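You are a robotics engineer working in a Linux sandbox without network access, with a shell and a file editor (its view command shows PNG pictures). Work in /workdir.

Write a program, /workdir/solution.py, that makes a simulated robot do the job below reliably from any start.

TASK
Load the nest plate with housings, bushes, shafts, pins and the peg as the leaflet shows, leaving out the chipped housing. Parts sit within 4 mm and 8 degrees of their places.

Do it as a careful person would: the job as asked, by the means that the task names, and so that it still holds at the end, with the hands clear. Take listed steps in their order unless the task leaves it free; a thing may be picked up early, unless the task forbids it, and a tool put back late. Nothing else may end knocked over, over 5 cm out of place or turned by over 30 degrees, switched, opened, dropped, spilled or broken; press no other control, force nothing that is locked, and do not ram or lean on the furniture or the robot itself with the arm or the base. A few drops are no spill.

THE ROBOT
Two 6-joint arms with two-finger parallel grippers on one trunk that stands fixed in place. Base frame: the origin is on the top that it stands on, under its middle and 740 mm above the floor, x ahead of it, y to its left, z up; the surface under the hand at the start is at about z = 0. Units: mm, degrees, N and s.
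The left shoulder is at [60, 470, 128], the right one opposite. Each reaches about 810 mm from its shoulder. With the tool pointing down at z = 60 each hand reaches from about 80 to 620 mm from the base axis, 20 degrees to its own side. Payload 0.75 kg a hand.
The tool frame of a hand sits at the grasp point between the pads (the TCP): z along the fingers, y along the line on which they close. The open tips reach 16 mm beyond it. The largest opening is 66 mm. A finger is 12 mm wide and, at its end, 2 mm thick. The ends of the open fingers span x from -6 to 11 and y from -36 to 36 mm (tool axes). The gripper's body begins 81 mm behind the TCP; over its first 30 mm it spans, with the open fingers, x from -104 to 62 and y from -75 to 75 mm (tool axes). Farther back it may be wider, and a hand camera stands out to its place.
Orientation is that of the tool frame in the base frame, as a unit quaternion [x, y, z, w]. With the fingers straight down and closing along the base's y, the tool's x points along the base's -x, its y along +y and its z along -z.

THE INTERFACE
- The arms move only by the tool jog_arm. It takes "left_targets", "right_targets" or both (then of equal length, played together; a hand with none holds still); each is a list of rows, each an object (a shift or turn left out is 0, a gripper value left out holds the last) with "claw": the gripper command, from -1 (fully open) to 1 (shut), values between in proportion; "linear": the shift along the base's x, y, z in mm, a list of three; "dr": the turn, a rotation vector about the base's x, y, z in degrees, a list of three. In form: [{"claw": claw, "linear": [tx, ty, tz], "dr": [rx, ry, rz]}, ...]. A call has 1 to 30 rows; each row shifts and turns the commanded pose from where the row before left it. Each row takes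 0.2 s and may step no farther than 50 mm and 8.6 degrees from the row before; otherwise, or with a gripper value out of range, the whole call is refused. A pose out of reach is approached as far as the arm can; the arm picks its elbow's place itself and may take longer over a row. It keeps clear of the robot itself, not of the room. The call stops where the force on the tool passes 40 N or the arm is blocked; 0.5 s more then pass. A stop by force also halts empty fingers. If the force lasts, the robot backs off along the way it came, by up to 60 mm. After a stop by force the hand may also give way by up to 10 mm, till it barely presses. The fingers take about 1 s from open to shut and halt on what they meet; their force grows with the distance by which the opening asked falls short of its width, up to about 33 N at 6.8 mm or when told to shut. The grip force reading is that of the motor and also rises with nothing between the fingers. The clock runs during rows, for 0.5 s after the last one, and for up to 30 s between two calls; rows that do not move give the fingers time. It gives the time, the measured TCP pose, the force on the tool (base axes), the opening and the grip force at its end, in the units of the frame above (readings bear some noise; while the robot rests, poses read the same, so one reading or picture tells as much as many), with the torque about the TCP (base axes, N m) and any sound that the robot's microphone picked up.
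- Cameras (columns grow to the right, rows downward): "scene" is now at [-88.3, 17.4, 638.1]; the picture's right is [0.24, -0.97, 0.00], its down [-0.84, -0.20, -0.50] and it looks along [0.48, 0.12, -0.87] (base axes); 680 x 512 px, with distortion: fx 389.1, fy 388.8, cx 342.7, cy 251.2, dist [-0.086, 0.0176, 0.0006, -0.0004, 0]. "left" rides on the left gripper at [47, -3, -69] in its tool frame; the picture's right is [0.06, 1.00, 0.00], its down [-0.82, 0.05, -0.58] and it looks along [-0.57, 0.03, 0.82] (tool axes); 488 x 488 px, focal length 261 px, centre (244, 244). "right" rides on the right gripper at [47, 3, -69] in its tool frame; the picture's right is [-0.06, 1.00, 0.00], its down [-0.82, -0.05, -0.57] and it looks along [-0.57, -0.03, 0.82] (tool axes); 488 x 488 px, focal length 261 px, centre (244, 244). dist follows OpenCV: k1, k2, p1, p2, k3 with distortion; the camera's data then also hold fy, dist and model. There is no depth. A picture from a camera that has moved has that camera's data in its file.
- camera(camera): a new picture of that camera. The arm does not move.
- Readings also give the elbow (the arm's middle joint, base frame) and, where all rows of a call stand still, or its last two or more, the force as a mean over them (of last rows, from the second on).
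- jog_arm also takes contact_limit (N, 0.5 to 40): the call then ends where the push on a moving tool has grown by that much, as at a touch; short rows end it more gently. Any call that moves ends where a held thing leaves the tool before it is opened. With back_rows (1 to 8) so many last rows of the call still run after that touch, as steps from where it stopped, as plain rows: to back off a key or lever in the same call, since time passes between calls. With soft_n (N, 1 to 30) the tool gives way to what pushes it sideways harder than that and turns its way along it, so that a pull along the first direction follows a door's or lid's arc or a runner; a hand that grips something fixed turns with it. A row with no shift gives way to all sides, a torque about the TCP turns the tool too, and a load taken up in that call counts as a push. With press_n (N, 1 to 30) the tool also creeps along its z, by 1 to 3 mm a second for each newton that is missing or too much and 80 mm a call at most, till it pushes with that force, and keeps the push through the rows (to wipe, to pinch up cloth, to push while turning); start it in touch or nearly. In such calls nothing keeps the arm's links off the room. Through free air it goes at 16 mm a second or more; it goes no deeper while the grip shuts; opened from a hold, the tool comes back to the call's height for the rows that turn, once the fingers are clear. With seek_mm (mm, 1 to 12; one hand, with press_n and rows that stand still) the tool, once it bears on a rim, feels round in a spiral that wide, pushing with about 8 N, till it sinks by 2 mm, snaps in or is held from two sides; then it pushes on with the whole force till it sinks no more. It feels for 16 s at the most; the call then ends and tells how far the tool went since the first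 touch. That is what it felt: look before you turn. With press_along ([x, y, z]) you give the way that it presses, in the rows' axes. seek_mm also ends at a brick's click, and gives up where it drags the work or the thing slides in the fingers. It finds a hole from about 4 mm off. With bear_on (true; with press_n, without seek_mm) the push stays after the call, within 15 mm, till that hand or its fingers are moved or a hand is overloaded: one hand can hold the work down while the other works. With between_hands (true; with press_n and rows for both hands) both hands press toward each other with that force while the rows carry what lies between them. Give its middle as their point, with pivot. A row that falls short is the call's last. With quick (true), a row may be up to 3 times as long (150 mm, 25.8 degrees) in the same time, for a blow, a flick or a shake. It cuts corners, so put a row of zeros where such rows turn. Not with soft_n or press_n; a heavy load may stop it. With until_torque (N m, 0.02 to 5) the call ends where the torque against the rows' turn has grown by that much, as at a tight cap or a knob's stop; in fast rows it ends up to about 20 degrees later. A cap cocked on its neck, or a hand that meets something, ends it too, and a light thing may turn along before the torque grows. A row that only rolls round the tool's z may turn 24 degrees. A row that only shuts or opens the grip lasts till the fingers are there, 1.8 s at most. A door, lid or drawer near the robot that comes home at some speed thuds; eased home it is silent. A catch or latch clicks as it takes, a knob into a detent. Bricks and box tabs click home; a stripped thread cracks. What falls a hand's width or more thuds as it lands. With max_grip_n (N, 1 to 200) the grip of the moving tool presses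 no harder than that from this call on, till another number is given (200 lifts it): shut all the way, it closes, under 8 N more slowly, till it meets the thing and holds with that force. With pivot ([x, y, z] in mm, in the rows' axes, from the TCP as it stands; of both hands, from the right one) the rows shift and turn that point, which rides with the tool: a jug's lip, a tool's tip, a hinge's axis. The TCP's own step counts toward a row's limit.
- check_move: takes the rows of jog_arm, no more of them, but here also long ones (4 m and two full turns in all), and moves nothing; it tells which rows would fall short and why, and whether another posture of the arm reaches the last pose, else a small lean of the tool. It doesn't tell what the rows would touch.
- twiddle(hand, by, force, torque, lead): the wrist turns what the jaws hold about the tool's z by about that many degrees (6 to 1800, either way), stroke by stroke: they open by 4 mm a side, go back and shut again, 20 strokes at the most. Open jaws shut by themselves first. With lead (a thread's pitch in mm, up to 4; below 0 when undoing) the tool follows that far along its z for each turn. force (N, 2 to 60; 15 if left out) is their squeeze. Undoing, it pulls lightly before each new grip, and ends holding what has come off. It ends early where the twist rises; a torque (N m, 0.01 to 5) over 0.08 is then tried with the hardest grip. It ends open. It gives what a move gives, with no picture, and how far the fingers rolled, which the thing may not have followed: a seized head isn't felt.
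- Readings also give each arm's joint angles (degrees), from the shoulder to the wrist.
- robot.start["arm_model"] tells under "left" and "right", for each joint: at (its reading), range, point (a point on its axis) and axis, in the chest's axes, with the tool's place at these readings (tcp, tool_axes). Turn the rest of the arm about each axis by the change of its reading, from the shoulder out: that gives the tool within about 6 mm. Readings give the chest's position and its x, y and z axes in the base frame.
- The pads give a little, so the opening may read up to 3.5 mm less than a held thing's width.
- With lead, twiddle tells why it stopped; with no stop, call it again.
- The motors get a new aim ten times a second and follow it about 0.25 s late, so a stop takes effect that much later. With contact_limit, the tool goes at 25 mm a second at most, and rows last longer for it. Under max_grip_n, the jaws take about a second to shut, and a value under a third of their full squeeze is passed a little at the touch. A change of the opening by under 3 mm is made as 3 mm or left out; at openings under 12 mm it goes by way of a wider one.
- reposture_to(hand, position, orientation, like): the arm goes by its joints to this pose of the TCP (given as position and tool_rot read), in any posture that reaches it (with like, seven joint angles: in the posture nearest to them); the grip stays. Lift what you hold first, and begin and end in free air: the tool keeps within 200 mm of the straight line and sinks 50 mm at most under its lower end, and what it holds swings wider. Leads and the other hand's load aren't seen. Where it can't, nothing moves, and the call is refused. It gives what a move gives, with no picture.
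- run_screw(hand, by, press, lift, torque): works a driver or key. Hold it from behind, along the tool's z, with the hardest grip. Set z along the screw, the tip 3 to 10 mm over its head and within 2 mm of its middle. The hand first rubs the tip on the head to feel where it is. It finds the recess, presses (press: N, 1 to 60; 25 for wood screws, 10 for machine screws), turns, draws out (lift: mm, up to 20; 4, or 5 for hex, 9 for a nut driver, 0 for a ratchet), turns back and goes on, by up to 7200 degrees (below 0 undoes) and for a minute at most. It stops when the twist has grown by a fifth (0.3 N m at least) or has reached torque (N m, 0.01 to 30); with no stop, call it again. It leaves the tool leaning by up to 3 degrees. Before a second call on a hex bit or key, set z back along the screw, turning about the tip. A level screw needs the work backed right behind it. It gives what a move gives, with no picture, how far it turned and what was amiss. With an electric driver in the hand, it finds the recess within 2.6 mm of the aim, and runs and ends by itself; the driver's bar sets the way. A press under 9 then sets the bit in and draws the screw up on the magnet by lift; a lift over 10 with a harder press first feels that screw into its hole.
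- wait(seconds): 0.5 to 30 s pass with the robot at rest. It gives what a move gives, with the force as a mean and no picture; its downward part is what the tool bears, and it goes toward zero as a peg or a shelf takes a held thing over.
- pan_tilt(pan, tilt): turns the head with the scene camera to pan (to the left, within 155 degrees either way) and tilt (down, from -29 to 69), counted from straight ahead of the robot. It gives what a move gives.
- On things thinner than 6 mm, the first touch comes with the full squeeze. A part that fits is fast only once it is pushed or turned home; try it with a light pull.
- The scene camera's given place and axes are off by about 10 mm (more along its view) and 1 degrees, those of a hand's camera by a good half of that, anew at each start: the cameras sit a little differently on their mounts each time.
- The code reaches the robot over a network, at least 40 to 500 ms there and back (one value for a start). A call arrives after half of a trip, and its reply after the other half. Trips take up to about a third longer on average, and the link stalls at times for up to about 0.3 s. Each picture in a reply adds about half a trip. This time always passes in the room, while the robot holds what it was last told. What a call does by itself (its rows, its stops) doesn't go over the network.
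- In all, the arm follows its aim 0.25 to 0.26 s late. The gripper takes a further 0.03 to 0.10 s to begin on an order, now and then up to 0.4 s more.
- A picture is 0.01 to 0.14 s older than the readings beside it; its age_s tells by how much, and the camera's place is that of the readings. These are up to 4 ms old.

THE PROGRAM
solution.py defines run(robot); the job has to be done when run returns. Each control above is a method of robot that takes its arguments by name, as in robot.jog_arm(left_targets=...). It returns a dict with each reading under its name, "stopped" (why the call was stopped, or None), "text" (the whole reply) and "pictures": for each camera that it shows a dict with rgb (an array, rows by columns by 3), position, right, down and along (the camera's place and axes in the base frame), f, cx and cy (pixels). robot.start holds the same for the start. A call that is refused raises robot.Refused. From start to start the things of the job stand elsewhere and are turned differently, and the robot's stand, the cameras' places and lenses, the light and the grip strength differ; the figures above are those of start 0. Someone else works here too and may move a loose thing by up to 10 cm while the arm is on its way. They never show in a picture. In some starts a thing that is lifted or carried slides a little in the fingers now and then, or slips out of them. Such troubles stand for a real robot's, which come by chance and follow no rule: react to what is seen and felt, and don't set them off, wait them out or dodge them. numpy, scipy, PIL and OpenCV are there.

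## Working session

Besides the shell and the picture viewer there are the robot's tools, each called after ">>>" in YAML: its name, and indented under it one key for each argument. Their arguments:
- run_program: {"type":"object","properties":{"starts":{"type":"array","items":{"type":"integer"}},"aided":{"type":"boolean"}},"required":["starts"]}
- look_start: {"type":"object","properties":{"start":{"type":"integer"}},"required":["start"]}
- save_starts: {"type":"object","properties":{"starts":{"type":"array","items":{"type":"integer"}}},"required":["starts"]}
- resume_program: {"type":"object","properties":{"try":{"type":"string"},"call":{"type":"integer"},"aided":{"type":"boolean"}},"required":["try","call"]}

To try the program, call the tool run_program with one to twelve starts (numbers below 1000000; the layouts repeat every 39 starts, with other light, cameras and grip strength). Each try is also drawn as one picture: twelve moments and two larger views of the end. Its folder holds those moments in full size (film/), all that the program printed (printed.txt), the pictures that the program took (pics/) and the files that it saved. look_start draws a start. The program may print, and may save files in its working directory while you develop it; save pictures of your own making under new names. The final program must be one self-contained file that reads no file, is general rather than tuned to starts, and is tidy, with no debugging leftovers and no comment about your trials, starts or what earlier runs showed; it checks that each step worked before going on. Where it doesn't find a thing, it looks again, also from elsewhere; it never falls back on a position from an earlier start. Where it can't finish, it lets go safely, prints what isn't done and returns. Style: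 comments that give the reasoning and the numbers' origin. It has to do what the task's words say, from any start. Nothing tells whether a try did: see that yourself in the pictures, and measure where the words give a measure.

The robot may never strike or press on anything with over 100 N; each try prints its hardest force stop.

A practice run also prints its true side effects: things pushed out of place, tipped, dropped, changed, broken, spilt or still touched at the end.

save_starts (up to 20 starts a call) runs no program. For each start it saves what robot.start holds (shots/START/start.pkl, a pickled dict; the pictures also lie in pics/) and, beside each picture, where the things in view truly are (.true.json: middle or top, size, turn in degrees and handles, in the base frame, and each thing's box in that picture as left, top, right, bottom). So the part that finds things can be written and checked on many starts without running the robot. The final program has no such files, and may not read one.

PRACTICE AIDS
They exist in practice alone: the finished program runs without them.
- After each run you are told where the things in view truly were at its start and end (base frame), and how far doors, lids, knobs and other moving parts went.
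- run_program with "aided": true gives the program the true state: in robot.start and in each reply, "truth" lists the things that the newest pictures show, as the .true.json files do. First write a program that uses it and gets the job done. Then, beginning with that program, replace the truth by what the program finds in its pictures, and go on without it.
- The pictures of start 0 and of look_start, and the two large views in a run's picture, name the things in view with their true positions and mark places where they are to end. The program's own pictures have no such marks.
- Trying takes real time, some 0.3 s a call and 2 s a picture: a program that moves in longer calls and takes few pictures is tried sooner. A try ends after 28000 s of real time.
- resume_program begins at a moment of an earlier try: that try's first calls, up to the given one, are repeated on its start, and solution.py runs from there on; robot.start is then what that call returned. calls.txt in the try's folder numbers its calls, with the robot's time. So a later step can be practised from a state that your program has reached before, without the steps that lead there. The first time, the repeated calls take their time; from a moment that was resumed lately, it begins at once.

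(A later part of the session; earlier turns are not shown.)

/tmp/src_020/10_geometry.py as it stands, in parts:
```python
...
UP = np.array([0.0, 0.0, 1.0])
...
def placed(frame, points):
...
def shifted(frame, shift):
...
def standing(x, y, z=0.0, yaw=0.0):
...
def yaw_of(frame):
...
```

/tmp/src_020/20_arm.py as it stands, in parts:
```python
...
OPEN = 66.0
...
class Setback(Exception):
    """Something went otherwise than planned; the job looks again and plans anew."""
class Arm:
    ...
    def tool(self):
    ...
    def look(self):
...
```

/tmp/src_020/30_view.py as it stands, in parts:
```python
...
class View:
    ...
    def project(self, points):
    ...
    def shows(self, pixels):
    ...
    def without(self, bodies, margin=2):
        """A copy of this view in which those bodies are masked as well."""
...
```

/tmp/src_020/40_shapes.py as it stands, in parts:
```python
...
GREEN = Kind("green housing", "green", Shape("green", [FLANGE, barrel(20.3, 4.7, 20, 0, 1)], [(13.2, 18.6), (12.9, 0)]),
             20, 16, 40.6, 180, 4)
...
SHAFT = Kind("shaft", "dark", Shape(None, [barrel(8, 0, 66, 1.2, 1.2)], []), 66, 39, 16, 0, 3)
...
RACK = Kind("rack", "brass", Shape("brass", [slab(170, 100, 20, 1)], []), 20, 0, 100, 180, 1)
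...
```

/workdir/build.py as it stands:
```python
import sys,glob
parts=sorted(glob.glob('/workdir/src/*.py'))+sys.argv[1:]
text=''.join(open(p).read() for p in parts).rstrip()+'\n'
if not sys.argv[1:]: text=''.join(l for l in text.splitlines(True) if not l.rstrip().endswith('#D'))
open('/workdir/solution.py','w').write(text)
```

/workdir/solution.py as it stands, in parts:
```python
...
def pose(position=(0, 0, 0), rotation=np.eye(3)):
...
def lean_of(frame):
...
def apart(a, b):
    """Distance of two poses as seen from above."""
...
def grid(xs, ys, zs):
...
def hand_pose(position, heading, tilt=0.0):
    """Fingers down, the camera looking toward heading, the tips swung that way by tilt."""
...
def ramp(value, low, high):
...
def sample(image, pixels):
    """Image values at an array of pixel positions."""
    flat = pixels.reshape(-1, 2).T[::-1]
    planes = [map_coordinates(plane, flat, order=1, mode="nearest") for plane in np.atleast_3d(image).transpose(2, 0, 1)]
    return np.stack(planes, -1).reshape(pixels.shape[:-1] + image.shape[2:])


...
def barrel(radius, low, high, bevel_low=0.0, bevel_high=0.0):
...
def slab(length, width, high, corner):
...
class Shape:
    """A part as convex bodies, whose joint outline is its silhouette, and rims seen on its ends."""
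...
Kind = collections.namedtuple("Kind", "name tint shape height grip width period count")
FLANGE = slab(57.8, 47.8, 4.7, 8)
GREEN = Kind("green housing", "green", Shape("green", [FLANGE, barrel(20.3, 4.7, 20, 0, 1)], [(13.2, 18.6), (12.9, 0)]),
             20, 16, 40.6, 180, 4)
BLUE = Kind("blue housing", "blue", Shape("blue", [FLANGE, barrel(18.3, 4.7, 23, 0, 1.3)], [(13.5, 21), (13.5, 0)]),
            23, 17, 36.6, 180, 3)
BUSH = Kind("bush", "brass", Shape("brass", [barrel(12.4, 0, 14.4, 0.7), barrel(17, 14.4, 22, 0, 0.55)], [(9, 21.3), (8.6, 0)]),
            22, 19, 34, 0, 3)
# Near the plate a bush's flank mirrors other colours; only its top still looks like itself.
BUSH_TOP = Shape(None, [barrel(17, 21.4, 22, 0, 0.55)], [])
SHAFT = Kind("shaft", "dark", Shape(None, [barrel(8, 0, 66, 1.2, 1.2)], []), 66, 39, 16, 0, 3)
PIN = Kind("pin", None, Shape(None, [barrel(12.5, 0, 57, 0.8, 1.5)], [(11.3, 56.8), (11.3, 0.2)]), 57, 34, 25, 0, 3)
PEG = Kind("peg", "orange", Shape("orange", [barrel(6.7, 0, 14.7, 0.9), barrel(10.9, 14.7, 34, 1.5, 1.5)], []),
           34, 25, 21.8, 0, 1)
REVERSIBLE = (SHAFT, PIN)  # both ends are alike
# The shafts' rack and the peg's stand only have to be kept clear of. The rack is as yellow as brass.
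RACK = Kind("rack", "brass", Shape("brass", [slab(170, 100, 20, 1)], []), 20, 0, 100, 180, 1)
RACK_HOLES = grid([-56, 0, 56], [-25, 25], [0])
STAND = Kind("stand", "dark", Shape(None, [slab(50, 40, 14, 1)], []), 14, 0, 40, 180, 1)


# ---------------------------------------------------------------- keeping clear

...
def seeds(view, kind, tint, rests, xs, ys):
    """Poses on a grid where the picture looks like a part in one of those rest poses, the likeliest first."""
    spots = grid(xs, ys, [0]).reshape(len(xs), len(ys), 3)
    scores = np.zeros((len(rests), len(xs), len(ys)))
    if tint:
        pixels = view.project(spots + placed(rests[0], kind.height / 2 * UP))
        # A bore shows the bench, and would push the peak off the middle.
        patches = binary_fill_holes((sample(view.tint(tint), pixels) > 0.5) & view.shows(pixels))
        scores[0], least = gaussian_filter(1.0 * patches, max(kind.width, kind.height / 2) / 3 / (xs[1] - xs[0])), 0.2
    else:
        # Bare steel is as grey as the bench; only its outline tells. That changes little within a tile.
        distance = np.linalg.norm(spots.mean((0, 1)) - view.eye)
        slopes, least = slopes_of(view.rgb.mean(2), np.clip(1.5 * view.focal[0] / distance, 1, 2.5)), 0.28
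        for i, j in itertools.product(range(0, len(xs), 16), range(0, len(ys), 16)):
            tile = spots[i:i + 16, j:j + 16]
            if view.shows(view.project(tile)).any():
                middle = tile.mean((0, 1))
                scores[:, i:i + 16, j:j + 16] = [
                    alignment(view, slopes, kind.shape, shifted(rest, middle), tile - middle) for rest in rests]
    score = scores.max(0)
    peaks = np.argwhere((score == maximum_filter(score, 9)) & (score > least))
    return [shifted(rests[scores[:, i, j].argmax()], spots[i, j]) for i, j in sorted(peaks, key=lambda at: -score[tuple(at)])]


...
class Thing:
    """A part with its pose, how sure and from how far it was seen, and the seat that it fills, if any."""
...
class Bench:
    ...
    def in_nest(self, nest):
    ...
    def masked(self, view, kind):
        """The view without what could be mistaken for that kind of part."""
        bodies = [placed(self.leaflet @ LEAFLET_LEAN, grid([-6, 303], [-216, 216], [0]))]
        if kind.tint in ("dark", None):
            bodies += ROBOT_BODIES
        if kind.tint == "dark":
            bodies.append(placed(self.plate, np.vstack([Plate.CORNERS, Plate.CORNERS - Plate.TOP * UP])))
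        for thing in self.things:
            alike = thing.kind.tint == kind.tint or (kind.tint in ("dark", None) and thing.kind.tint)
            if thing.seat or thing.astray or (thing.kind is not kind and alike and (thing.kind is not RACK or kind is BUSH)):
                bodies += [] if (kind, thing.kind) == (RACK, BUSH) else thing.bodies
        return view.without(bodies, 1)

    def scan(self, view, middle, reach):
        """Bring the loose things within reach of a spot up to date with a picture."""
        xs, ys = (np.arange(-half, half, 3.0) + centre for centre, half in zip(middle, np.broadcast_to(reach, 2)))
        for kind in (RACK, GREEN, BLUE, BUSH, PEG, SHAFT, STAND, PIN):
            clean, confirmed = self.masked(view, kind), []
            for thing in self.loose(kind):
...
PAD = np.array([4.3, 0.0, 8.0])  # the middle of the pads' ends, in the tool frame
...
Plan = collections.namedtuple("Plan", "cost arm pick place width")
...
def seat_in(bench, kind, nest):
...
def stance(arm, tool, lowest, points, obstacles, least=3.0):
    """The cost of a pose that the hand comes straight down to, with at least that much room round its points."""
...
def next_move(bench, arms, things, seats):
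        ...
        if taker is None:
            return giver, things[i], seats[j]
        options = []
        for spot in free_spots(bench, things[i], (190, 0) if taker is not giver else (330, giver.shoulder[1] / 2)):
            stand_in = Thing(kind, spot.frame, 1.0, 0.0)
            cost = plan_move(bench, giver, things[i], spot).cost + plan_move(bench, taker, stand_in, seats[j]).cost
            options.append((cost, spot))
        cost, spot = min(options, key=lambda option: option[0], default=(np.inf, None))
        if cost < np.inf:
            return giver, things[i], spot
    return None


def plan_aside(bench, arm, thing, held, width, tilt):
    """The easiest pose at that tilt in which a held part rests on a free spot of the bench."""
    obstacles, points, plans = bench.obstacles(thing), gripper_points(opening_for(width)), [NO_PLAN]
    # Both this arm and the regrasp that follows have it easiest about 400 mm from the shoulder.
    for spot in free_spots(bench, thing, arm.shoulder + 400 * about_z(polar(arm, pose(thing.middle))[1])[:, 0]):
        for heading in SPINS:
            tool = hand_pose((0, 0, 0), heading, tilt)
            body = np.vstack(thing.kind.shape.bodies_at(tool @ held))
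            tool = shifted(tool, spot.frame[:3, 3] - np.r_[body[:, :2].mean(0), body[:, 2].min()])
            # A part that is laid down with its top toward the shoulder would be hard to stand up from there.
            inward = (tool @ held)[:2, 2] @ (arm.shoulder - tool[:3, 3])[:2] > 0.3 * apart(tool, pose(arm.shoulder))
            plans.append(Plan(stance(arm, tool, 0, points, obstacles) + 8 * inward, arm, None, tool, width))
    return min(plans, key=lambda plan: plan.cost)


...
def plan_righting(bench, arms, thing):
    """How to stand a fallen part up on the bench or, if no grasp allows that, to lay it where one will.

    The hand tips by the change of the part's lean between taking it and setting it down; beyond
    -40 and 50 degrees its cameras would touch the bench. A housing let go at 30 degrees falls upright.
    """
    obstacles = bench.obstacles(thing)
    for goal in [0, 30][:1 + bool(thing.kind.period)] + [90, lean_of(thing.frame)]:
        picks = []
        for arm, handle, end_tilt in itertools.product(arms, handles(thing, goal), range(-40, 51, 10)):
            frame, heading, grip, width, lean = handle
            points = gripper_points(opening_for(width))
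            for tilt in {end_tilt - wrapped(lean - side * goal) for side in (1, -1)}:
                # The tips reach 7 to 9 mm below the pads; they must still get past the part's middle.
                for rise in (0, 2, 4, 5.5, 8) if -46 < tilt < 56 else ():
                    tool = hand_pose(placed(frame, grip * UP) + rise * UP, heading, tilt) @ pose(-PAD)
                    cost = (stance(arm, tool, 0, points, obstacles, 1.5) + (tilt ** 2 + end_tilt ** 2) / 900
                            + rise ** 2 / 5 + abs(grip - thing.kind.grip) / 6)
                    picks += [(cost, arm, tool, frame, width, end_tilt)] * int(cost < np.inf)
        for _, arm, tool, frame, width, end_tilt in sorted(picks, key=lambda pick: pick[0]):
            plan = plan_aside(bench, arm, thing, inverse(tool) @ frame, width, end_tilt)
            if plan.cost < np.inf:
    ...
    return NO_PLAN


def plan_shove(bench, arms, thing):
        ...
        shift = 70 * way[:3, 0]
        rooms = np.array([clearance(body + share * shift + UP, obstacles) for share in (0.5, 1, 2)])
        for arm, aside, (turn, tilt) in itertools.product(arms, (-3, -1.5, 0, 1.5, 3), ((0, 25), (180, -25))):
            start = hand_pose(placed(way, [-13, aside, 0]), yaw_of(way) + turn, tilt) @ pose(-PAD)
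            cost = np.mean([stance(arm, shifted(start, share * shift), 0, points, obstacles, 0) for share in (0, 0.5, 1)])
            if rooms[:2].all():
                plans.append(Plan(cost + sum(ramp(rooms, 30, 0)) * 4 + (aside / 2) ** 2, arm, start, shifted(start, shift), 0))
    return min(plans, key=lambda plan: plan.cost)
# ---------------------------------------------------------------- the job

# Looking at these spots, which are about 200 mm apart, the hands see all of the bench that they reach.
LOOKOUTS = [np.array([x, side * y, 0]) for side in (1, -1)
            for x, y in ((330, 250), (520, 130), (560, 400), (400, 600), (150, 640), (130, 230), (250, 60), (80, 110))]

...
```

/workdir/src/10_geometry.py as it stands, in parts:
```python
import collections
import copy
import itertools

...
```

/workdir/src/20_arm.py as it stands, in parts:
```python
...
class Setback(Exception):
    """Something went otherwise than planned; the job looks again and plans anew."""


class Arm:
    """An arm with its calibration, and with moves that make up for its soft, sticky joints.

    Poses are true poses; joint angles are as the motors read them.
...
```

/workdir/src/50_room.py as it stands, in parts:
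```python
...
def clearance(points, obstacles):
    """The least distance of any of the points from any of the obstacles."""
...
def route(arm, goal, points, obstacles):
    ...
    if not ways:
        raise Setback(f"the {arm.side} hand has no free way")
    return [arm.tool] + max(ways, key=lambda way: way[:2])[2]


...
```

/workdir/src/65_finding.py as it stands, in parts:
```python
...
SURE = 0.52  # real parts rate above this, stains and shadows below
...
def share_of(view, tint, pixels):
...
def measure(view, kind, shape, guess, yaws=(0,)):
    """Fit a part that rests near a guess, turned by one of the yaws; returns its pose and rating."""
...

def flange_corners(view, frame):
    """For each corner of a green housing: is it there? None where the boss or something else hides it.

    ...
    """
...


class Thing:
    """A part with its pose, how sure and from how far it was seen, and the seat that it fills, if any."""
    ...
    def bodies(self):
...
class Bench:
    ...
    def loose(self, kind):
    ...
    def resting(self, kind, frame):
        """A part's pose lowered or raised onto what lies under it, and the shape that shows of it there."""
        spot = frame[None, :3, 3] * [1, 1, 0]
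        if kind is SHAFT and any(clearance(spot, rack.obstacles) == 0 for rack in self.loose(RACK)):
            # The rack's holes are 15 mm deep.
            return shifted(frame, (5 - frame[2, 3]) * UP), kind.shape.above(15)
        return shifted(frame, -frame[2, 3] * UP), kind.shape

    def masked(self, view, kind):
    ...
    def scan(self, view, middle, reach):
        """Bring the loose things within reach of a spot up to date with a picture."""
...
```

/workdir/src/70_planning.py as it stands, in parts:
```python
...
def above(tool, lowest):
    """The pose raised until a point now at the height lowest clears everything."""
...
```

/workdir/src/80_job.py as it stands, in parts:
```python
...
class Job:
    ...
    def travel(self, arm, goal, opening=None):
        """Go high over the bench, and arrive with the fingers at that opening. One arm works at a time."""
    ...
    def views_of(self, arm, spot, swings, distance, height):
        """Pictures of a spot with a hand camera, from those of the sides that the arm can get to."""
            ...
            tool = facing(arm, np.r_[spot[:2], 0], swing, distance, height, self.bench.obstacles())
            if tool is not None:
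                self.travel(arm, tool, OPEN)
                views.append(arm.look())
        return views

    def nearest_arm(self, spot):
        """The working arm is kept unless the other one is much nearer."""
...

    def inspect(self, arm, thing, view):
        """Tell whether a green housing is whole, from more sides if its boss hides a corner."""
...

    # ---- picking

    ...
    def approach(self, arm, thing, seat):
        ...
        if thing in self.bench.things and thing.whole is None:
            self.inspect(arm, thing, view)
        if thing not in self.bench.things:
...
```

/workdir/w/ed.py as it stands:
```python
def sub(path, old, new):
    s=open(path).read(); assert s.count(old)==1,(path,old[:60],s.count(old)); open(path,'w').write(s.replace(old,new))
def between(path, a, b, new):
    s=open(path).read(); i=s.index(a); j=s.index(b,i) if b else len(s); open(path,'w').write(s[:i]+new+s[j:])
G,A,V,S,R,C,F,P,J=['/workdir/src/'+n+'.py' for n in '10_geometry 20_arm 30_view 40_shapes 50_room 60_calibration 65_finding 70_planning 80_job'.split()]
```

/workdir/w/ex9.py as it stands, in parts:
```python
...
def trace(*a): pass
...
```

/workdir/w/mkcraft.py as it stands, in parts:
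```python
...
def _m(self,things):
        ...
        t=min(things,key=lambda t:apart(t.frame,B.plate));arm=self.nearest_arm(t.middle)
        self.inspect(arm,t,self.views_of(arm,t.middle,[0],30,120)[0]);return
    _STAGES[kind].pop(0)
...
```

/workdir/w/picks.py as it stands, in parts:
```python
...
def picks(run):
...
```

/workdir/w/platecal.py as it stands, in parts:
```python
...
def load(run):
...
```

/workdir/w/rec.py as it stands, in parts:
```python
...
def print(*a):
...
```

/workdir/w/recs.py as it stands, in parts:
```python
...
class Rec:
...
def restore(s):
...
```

```bash
cd /workdir && cp -r src /tmp/src_025 && cat > /tmp/e.py <<'E'
exec(open('/workdir/w/ed.py').read())
sub(F,'''        """A part's pose lowered or raised onto what lies under it, and the shape that shows of it there."""
        spot = frame[None, :3, 3] * [1, 1, 0]
        if kind is SHAFT and any(clearance(spot, rack.obstacles) == 0 for rack in self.loose(RACK)):
            # The rack's holes are 15 mm deep.
            return shifted(frame, (5 - frame[2, 3]) * UP), kind.shape.above(15)
        return shifted(frame, -frame[2, 3] * UP), kind.shape
''','''        """A part's pose when it stands on what lies under it, and the shape that shows of it there."""
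        frame = standing(*frame[:2, 3], 0, yaw_of(frame))
        if kind is SHAFT and any(clearance(frame[None, :3, 3], rack.obstacles) == 0 for rack in self.loose(RACK)):
            # The rack is 20 mm high, its holes 15 mm deep.
            return shifted(frame, 5 * UP), kind.shape.above(15)
        return frame, kind.shape
''')
between(F,'def flange_corners','class Thing','''def flange_corners(view, guess):
    """For each corner of a green housing: is it there? None where it is hidden or too far off to tell.

    The chip takes all beyond 25 mm from the middle, so the points lie 30 to 32 mm out, round the screw hole.
    """
    frame, sureness = measure(view, GREEN, GREEN.shape, guess)
    if sureness < SURE or np.linalg.norm(frame[:3, 3] - view.eye) > 320:
        return [None] * 4
    view = view.without([placed(frame, GREEN.shape.bodies[1])])
    patch = np.array([[26.5, 16.5, 4.7], [25.8, 18.5, 4.7], [24.5, 20.2, 4.7], [22.5, 21.3, 4.7], [24, 19, 4.7]])
    corners = []
    for signs in ([1, 1, 1], [1, -1, 1], [-1, -1, 1], [-1, 1, 1]):
        pixels = view.project(placed(frame, patch * signs))
        share = share_of(view, "green", pixels)
        corners.append(None if view.shows(pixels).sum() < 3 or 0.3 < share < 0.55 else share > 0.5)
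    return corners


''')
between(J,'    def inspect(','    # ---- picking','''    def inspect(self, thing, view):
        """Tell whether a green housing is whole, from more sides if its boss hides a corner."""
        guess, arm, corners = thing.frame, self.nearest_arm(thing.middle), [None] * 4
        chipped = [other for other in self.bench.things if other.whole is False]
        further = (other for swing in (70, -70, 0) for other in self.views_of(arm, thing.middle, [swing], 30, 120))
        for view in itertools.chain([view], further):
            self.bench.scan(view, thing.middle, 100)
            if thing not in self.bench.things:
                return
            corners = [old if new is None else new for old, new in zip(corners, flange_corners(view, guess))]
            trace("corners", corners)  #D
            if False in corners or None not in corners:
                break
        # Only one housing is chipped: that settles a hidden corner, and a second chip puts the first in doubt.
        if False in corners:
            for other in chipped:
                other.whole = None
        elif None in corners and not chipped:
            raise Setback("a green housing could not be seen all round")
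        thing.whole = False not in corners

''')
sub(J,'self.inspect(arm, thing, view)','self.inspect(thing, view)')
sub(A,'''    """Something went otherwise than planned; the job looks again and plans anew."""
''','''    """Something went otherwise than planned; the job looks again and plans anew."""


class NoWay(Setback):
    """A move was not begun, because something stands in its way."""
''')
sub(R,'raise Setback(f"the {arm.side} hand has no free way")','raise NoWay(f"the {arm.side} hand has no free way")')
sub(J,'''            if tool is not None:
                self.travel(arm, tool, OPEN)
                views.append(arm.look())
''','''            if tool is not None:
                with contextlib.suppress(NoWay):
                    self.travel(arm, tool, OPEN)
                    views.append(arm.look())
''')
sub(G,'import collections\n','import collections\nimport contextlib\n')
E
python3 /tmp/e.py && sed -i 's/self.inspect(arm,t,self.views_of/self.inspect(t,self.views_of/' w/craft.py w/mkcraft.py; cat > w/t24.py <<'E'
# offline: corner verdicts of the new flange_corners on every recorded inspection view
exec(open('/workdir/w/recs.py').read())
import re
for a in sys.argv[1:]:
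  for d in sorted(glob.glob(f'/workdir/runs/{a}*')):
    R=Rec(d.split('/')[-1]+'/../'+d.split('/')[-1]) if 0 else None
    R=Rec.__new__(Rec);R.dir=d;R.start,R.log,views=pickle.load(open(d+'/rec.pkl','rb'))[:3];R.views={v[0]:v for v in views}
    S=pickle.load(open(d+'/states.pkl','rb'));out=[];pos=None
    for l in open(d+'/trace.txt'):
        m=re.match(r'\[(\d+)\] +green housing (left|right) \[(.*?)\]',l)
        if m: pos=np.array(m.group(3).split(),float);n0=int(m.group(1))
        m=re.match(r'\[(\d+)\] +corners (.*)',l)
        if m and pos is not None:
            n=int(m.group(1));old=''.join({'True':'T','False':'F','None':'-'}[w] for w in re.findall('True|False|None',m.group(2)))
            s=S[max(k for k in S if k<=n0)];t=min((t for t in s['things'] if t['kind']=='green housing'),key=lambda t:np.linalg.norm(t['frame'][:2,3]-pos))
            v=R.view(n);g=standing(*t['frame'][:2,3],0,yaw_of(t['frame']))
            g=measure(v,GREEN,GREEN.shape,g)[0]
            new=''.join('-' if c is None else 'T' if c else 'F' for c in flange_corners(v,g))
            out.append((f'{old}' if old==new else f'{n}:{old}>{new}')+f'/{np.linalg.norm(g[:3,3]-v.eye):.0f}')
    print(d.split('/')[-1],' '.join(out)[:260],flush=True)
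E
OMP_NUM_THREADS=1 python3 w/t24.py 019 020 025
```

```text
019_start30 TTTT/188 TTTT/188 TTTT/185
019_start31 TTTF/193 TTTT/192 TTTT/195 TT-T/183 TTTT/217
019_start32 TTTF/188 TTTT/187 TTTT/188 TTTT/187 TTTT/189
019_start35 TTTT/187 TTTF/187 59:TTTT>----/176 TTTT/178
019_start37 TTTT/195 TTTT/194 TTTF/196 TTTT/195
019_start45 TTTF/185 TTTT/185 TTTT/185 TTTT/178
019_start66 TTTF/172 TTTT/175 TTTT/176 TT--/159 TTTT/196
019_start68 TTTF/195 TTTT/193 TTTT/195 TTTT/185
019_start75 TTTT/176 TTTT/175 TTTT/173 TTTF/171 TT-T/167 TTTT/193
019_start79 TTTT/187 TTTT/185 T-T-/155 T-TT/219 TT-T/218
019_start85 TTTT/190 TTTF/187 TTTT/188 TTTT/175
019_start90 36:TTTT>----/186 TTTF/181 TTTT/185 TTTT/171
020_start112 TTTF/181 TTTT/183 TTTT/171 TTTT/184 TTTT/184 -T-T/164 T-TT/217
020_start117 TTTT/196 TTTF/198 59:TTTT>----/196 TTTT/196
020_start118 TTTT/191 TTTT/192 T-T-/161 TTT-/221 TTTT/224
020_start77 TTTT/197 TTTF/196 TTTT/196 TTTT/185
020_start80 TTTT/178 TTTT/180 TTTF/177 TTTT/179 -TTT/160 -TTT/219 --TT/221 -TTT/215
020_start81 TTTF/198 TTTT/198 TTTT/198 TTTT/197 TTTT/189
020_start82 TTTF/183 TTTT/181 TTTT/182 TTTT/189
020_start83 TTTF/191 TTTT/189 TTTT/190 -T-T/168 T-TT/211
020_start86 TTTT/187 TTTF/187 TTTT/188 TTTT/187 TTTT/186
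020_start87 TTTT/168 TTTT/167 TTTF/168 TTTT/169 TTTT/168
020_start88 TTTT/186 TTTT/185 TTTT/188
020_start96 TTTT/196 TTTF/196 TTTT/194 TTTT/193 TTTT/195 TTTT/196
025_start120 TTTF/186 TTTT/186 TTTT/187 TT-T/176 TTTT/208
025_start122 TTTT/172 TTTT/169 -T-F/153 TT--/152 TTTT/190
025_start151 TTTF/184 TTTT/183 TT-T/173 T-TT/208 T-TT/168 T-TT/235 111:T--T>----/387 T-TT/170 T-TT/236 117:T--T>----/389 T-TT/168 T-TT/235 123:T-TT>----/386 T-TT/169 T-TT/234 129:T--T>----/387 T-TT/169 T-TT/234 135:T--T>----/387 T-TT/169 T-TT/236 141:T--T>----/387 T-TT/167
025_start156 52:TTTT>----/182 TTTT/182 TTTF/183 TTTT/181
```

```bash
cd /workdir && cat > /tmp/l.py <<'E'
exec(open('/workdir/w/recs.py').read())
import re
for name,n in (('019_start35',59),('019_start90',36),('020_start117',59),('025_start156',52)):
    R=Rec(name);S=pickle.load(open(R.dir+'/states.pkl','rb'));s=S[max(k for k in S if k<=n)];arms,B=restore(s)
    v=R.view(n);t=min(B.loose(GREEN),key=lambda t:np.linalg.norm(t.frame[:2,3]-v.tool[:2,3]));f0=t.frame
    B.scan(v,t.middle,130)
    print(name,f0[:2,3],yaw_of(f0),t in B.things,t.frame[:2,3],yaw_of(t.frame),flange_corners(v,t.frame),measure(v,GREEN,GREEN.shape,t.frame)[1])
E
OMP_NUM_THREADS=1 python3 /tmp/l.py; (OMP_NUM_THREADS=1 timeout 560 python3 w/t23.py 019 > /tmp/a19 2>&1 & OMP_NUM_THREADS=1 timeout 560 python3 w/t23.py 020 025 > /tmp/a20 2>&1; wait); cat /tmp/a19 /tmp/a20
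```

```text
019_start35 [553.45 218.09] -3.5687532018516013 True [546.17 211.71] -8.467946028680569 [np.True_, np.True_, np.True_, np.True_] 0.8523489932885906
019_start90 [321.24 405.93] 152.3629681252159 True [321.92 416.05] 69.73813123300322 [np.True_, np.True_, np.True_, np.True_] 0.9361702127659575
020_start117 [215.27 488.66] 71.70428937799954 True [216.62 493.47] -12.440571244521527 [np.True_, np.True_, np.True_, np.True_] 0.9615384615384616
025_start156 [418.86 486.78] -15.146242059287857 True [422.02 494.05] 54.46846713153246 [np.True_, np.True_, np.True_, np.True_] 0.9366197183098591
019_start30 30 least room 13.4 []
019_start31 31 least room 17.3 []
019_start32 32 least room 25.3 []
019_start35 35 least room 22.3 []
019_start37 37 least room 24.2 []
019_start45 6 least room 25.1 []
019_start66 27 least room 33.6 ['green housing 14 [469.0, 75.0]']
019_start68 29 least room 18.8 []
019_start75 36 least room 32.2 []
019_start79 1 least room 15.1 ['green housing 13 [215.0, 159.0]', 'pin 16 [660.0, -196.0]']
019_start85 7 least room 24.0 []
019_start90 12 least room 48.2 []
020_start112 34 least room 14.2 ['green housing 12 [183.0, 152.0]']
020_start117 0 least room 23.4 []
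020_start118 1 least room 34.5 ['green housing 13 [215.0, 159.0]']
020_start77 38 least room 14.4 ['blue housing 14 [203.0, 444.0]']
020_start80 2 least room 5.5 ['green housing 13 [498.0, 501.0]']
020_start81 3 least room 19.6 []
020_start82 4 least room 7.6 []
020_start83 5 least room 31.4 ['green housing 14 [323.0, 175.0]']
020_start86 8 least room 17.0 ['NO MOVE pin [[537.0, -71.0], [551.0, -85.0]]']
020_start87 9 least room 21.9 []
020_start88 10 least room 20.4 ['blue housing 14 [560.0, 422.0]']
020_start96 18 least room 16.9 []
025_start120 3 least room 16.0 []
025_start122 5 least room 30.7 ['green housing 14 [322.0, 176.0]']
025_start151 34 least room 12.5 ['green housing 12 [184.0, 153.0]']
025_start156 0 least room 39.3 []
```

```bash
cd /workdir && python3 build.py && awk 'length>120 {print FILENAME":"FNR": "length": "$0}' src/*.py | grep -v '#D$'
```

```text
src/30_view.py:16: 121:     planes = [map_coordinates(plane, flat, order=1, mode="nearest") for plane in np.atleast_3d(image).transpose(2, 0, 1)]
src/40_shapes.py:170: 128: BUSH = Kind("bush", "brass", Shape("brass", [barrel(12.4, 0, 14.4, 0.7), barrel(17, 14.4, 22, 0, 0.55)], [(9, 21.3), (8.6, 0)]),
src/60_calibration.py:13: 121:     """A pose from which the hand camera sees a spot, moved toward or from the shoulder until it is free and in reach."""
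src/65_finding.py:57: 126:     return [shifted(rests[scores[:, i, j].argmax()], spots[i, j]) for i, j in sorted(peaks, key=lambda at: -score[tuple(at)])]
src/65_finding.py:103: 121:             for toward in np.arange(count) * 360 / count for yaw in range(0, kind.period or 1, 30 if count == 1 else 90)]
src/65_finding.py:249: 125:             if thing.seat or thing.astray or (thing.kind is not kind and alike and (thing.kind is not RACK or kind is BUSH)):
src/65_finding.py:302: 125:         thing = min(same, key=lambda other: (not other.astray, other.distance), default=Thing(kind, frame, rating, distance))
src/65_finding.py:304: 122:         if distance < thing.distance + 80 and rating > thing.rating - 0.3 * (thing not in confirmed) and not thing.astray:
src/70_planning.py:41: 122:     seats = [seat_in(bench, kind, nest) for nest in nests if all(thing.kind is not kind for thing in bench.in_nest(nest))]
src/70_planning.py:263: 122:             cost = np.mean([stance(arm, shifted(start, share * shift), 0, points, obstacles, 0) for share in (0, 0.5, 1)])
src/70_planning.py:265: 127:                 plans.append(Plan(cost + sum(ramp(rooms, 30, 0)) * 4 + (aside / 2) ** 2, arm, start, shifted(start, shift), 0))
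src/80_job.py:184: 124:             # Clutter rates up to 0.15. The fingers hide some of each picture, so what is off the middle gets a second look.
src/80_job.py:185: 123:             if thing.rating < 0.2 or centred_on_it or (apart(pose(thing.middle), pose(spot)) < 40 and thing.rating > SURE):
src/80_job.py:426: 121:         """Line the part up over the mouth, aside by an offset, and lower it; returns the seat and whether it went in."""
```

```bash
cd /workdir && cat > /tmp/e.py <<'E'
exec(open('/workdir/w/ed.py').read())
sub(G,'import collections\n','''"""Load the nest plate as its leaflet shows, leaving out the chipped housing.

The joints' readings and the cameras' mounts are several degrees and millimetres off, so both arms are
first calibrated on the plate. The head then surveys the bench, and the parts are moved one at a time,
in the leaflet's order. Each is measured from close by before it is taken, measured again together
with its seat while it is held over that, lowered with a few newtons, and looked at once it is let go.
All measuring is done by fitting a part's known outline to the edges in a picture.

Whatever goes otherwise than planned raises a Setback. The job then puts down what it holds, looks
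for what is missing, stands fallen parts up again, and carries on from what it sees.
"""
import collections
''')
sub(V,'''    flat = pixels.reshape(-1, 2).T[::-1]
    planes = [map_coordinates(plane, flat, order=1, mode="nearest") for plane in np.atleast_3d(image).transpose(2, 0, 1)]
    return np.stack(planes, -1).reshape(pixels.shape[:-1] + image.shape[2:])
''','''    flat, planes = pixels.reshape(-1, 2).T[::-1], np.atleast_3d(image).transpose(2, 0, 1)
    values = [map_coordinates(plane, flat, order=1, mode="nearest") for plane in planes]
    return np.stack(values, -1).reshape(pixels.shape[:-1] + image.shape[2:])
''')
between(S,'GREEN = Kind(','REVERSIBLE =','''GREEN = Kind("green housing", "green",
             Shape("green", [FLANGE, barrel(20.3, 4.7, 20, 0, 1)], [(13.2, 18.6), (12.9, 0)]),
             height=20, grip=16, width=40.6, period=180, count=4)
BLUE = Kind("blue housing", "blue",
            Shape("blue", [FLANGE, barrel(18.3, 4.7, 23, 0, 1.3)], [(13.5, 21), (13.5, 0)]),
            height=23, grip=17, width=36.6, period=180, count=3)
BUSH = Kind("bush", "brass",
            Shape("brass", [barrel(12.4, 0, 14.4, 0.7), barrel(17, 14.4, 22, 0, 0.55)], [(9, 21.3), (8.6, 0)]),
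            height=22, grip=19, width=34, period=0, count=3)
SHAFT = Kind("shaft", "dark", Shape(None, [barrel(8, 0, 66, 1.2, 1.2)], []),
             height=66, grip=39, width=16, period=0, count=3)
PIN = Kind("pin", None, Shape(None, [barrel(12.5, 0, 57, 0.8, 1.5)], [(11.3, 56.8), (11.3, 0.2)]),
           height=57, grip=34, width=25, period=0, count=3)
PEG = Kind("peg", "orange", Shape("orange", [barrel(6.7, 0, 14.7, 0.9), barrel(10.9, 14.7, 34, 1.5, 1.5)], []),
           height=34, grip=25, width=21.8, period=0, count=1)
# Near the plate a bush's flank mirrors other colours; only its top still looks like itself.
BUSH_TOP = Shape(None, [barrel(17, 21.4, 22, 0, 0.55)], [])
''')
sub(S,'''RACK = Kind("rack", "brass", Shape("brass", [slab(170, 100, 20, 1)], []), 20, 0, 100, 180, 1)
RACK_HOLES = grid([-56, 0, 56], [-25, 25], [0])
STAND = Kind("stand", "dark", Shape(None, [slab(50, 40, 14, 1)], []), 14, 0, 40, 180, 1)
''','''RACK = Kind("rack", "brass", Shape("brass", [slab(170, 100, 20, 1)], []),
            height=20, grip=0, width=100, period=180, count=1)
STAND = Kind("stand", "dark", Shape(None, [slab(50, 40, 14, 1)], []),
             height=14, grip=0, width=40, period=180, count=1)
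RACK_HOLES = grid([-56, 0, 56], [-25, 25], [0])
''')
sub(C,'"""A pose from which the hand camera sees a spot, moved toward or from the shoulder until it is free and in reach."""','"""A pose in which the hand camera sees a spot, moved to or from the shoulder till it is free and in reach."""')
sub(F,'''    peaks = np.argwhere((score == maximum_filter(score, 9)) & (score > least))
    return [shifted(rests[scores[:, i, j].argmax()], spots[i, j]) for i, j in sorted(peaks, key=lambda at: -score[tuple(at)])]
''','''    peaks = sorted(np.argwhere((score == maximum_filter(score, 9)) & (score > least)), key=lambda at: -score[tuple(at)])
    return [shifted(rests[scores[:, i, j].argmax()], spots[i, j]) for i, j in peaks]
''')
sub(F,'''            for toward in np.arange(count) * 360 / count for yaw in range(0, kind.period or 1, 30 if count == 1 else 90)]
''','''            for toward in np.arange(count) * 360 / count
            for yaw in range(0, kind.period or 1, 30 if count == 1 else 90)]
''')
sub(F,'''        for thing in self.things:
            alike = thing.kind.tint == kind.tint or (kind.tint in ("dark", None) and thing.kind.tint)
            if thing.seat or thing.astray or (thing.kind is not kind and alike and (thing.kind is not RACK or kind is BUSH)):
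                bodies += [] if (kind, thing.kind) == (RACK, BUSH) else thing.bodies
        return view.without(bodies, 1)
''','''        for thing in self.things:
            if thing.kind is RACK:
                confusing = kind is BUSH  # shafts stand in it, and must not be masked with it
            else:
                alike = thing.kind.tint == kind.tint or (kind.tint in ("dark", None) and thing.kind.tint)
                confusing = thing.seat or thing.astray or (alike and thing.kind is not kind)
            # A scrap of the rack may pass for a bush, which must not hide the rack in turn.
            if confusing and (kind, thing.kind) != (RACK, BUSH):
                bodies += thing.bodies
        return view.without(bodies, 1)
''')
sub(F,'''        thing = min(same, key=lambda other: (not other.astray, other.distance), default=Thing(kind, frame, rating, distance))
        self.things = [other for other in self.things if other not in same] + [thing]
        if distance < thing.distance + 80 and rating > thing.rating - 0.3 * (thing not in confirmed) and not thing.astray:
''','''        thing = min(same or [Thing(kind, frame, rating, distance)], key=lambda one: (not one.astray, one.distance))
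        self.things = [other for other in self.things if other not in same] + [thing]
        as_good = distance < thing.distance + 80 and rating > thing.rating - 0.3 * (thing not in confirmed)
        if as_good and not thing.astray:
''')
sub(P,'''    seats = [seat_in(bench, kind, nest) for nest in nests if all(thing.kind is not kind for thing in bench.in_nest(nest))]
''','''    seats = [seat_in(bench, kind, nest) for nest in nests if kind not in [thing.kind for thing in bench.in_nest(nest)]]
''')
sub(P,'''    for goal in [0, 30][:1 + bool(thing.kind.period)] + [90, lean_of(thing.frame)]:
''','''    upright = (0, 30) if thing.kind in (GREEN, BLUE) else (0,)
    for goal in (*upright, 90, lean_of(thing.frame)):
''')
sub(P,'''                    picks += [(cost, arm, tool, frame, width, end_tilt)] * int(cost < np.inf)
''','''                    if cost < np.inf:
                        picks.append((cost, arm, tool, frame, width, end_tilt))
''')
between(P,'        rooms = np.array([clearance(body + share','    return min(plans, key=lambda plan: plan.cost)\n' if 0 else None,'''        rooms = np.array([clearance(body + share * shift + UP, obstacles) for share in (0.5, 1, 2)])
        if not rooms[:2].all():
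            continue
        for arm, aside, (turn, tilt) in itertools.product(arms, (-3, -1.5, 0, 1.5, 3), ((0, 25), (180, -25))):
            start = hand_pose(placed(way, [-13, aside, 0]), yaw_of(way) + turn, tilt) @ pose(-PAD)
            costs = [stance(arm, shifted(start, share * shift), 0, points, obstacles, 0) for share in (0, 0.5, 1)]
            cost = np.mean(costs) + 4 * sum(ramp(rooms, 30, 0)) + (aside / 2) ** 2
            plans.append(Plan(cost, arm, start, shifted(start, shift), 0))
    return min(plans, key=lambda plan: plan.cost)


''')
sub(J,'''            # Clutter rates up to 0.15. The fingers hide some of each picture, so what is off the middle gets a second look.
            if thing.rating < 0.2 or centred_on_it or (apart(pose(thing.middle), pose(spot)) < 40 and thing.rating > SURE):
                break
''','''            # Clutter rates up to 0.15. The fingers hide part of a picture, so a find off its middle gets a second look.
            plain = apart(pose(thing.middle), pose(spot)) < 40 and thing.rating > SURE
            if plain or centred_on_it or thing.rating < 0.2:
                break
''')
sub(J,'"""Line the part up over the mouth, aside by an offset, and lower it; returns the seat and whether it went in."""','"""Line the part up over the mouth, aside by an offset, and lower it; returns the seat and if it went in."""')
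E
python3 /tmp/e.py && python3 build.py && awk 'length>120 {print FILENAME":"FNR": "length": "$0}' solution.py; grep -n -B3 -- '^# ------' solution.py | grep -v '^--' | cut -c1-80; python3 -c "
import ast,builtins
s=open('solution.py').read();t=ast.parse(s)
names={n.id for n in ast.walk(t) if isinstance(n,ast.Name) and isinstance(n.ctx,ast.Load)}|{n.attr for n in ast.walk(t) if isinstance(n,ast.Attribute)}
defs={n.name for n in ast.walk(t) if isinstance(n,(ast.FunctionDef,ast.ClassDef))}|{n.id for n in ast.walk(t) if isinstance(n,ast.Name) and isinstance(n.ctx,ast.Store)}|{a.asname or a.name for n in ast.walk(t) if isinstance(n,(ast.Import,ast.ImportFrom)) for a in n.names}|{a.arg for n in ast.walk(t) if isinstance(n,ast.arguments) for a in n.args+([n.vararg] if n.vararg else [])}|{n.name for n in ast.walk(t) if isinstance(n,ast.ExceptHandler)}
print('unused',defs-names)
print('undefined',{n.id for n in ast.walk(t) if isinstance(n,ast.Name)}-defs-set(dir(builtins)))
"
```

```text
20-from scipy.optimize import least_squares, linear_sum_assignment
21-from scipy.spatial.transform import Rotation
22-
23:# ---------------------------------------------------------------- poses
111-    return bearing(hand[:3, 1]) - 90
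112-
113-
114:# ---------------------------------------------------------------- arms
294-        self.play([{}, {}])
295-
296-
297:# ---------------------------------------------------------------- pictures
493-    return max((fit(views, shape, guess, *settings) for guess in guesses), k
494-
495-
496:# ---------------------------------------------------------------- shapes
684-RACK_HOLES = grid([-56, 0, 56], [-25, 25], [0])
685-
686-
687:# ---------------------------------------------------------------- keeping c
794-    return Obstacle(best[1] @ standing(500, 0), (500, 2000), 0, 2000)
795-
796-
797:# ---------------------------------------------------------------- calibrati
865-    return frame
866-
867-
868:# ---------------------------------------------------------------- finding p
1180-        confirmed.append(thing)
1181-
1182-
1183:# ---------------------------------------------------------------- planning
1451-    return min(plans, key=lambda plan: plan.cost)
1452-
1453-
1454:# ---------------------------------------------------------------- the job
unused {'run', None, '_', '__init__'}
undefined set()
```

```bash
cd /workdir && python3 build.py w/rec.py && cp -r src /tmp/src_026 && df -h /workdir | tail -1
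```

```text
/dev/vda        252G   11G   71G  13% /
```

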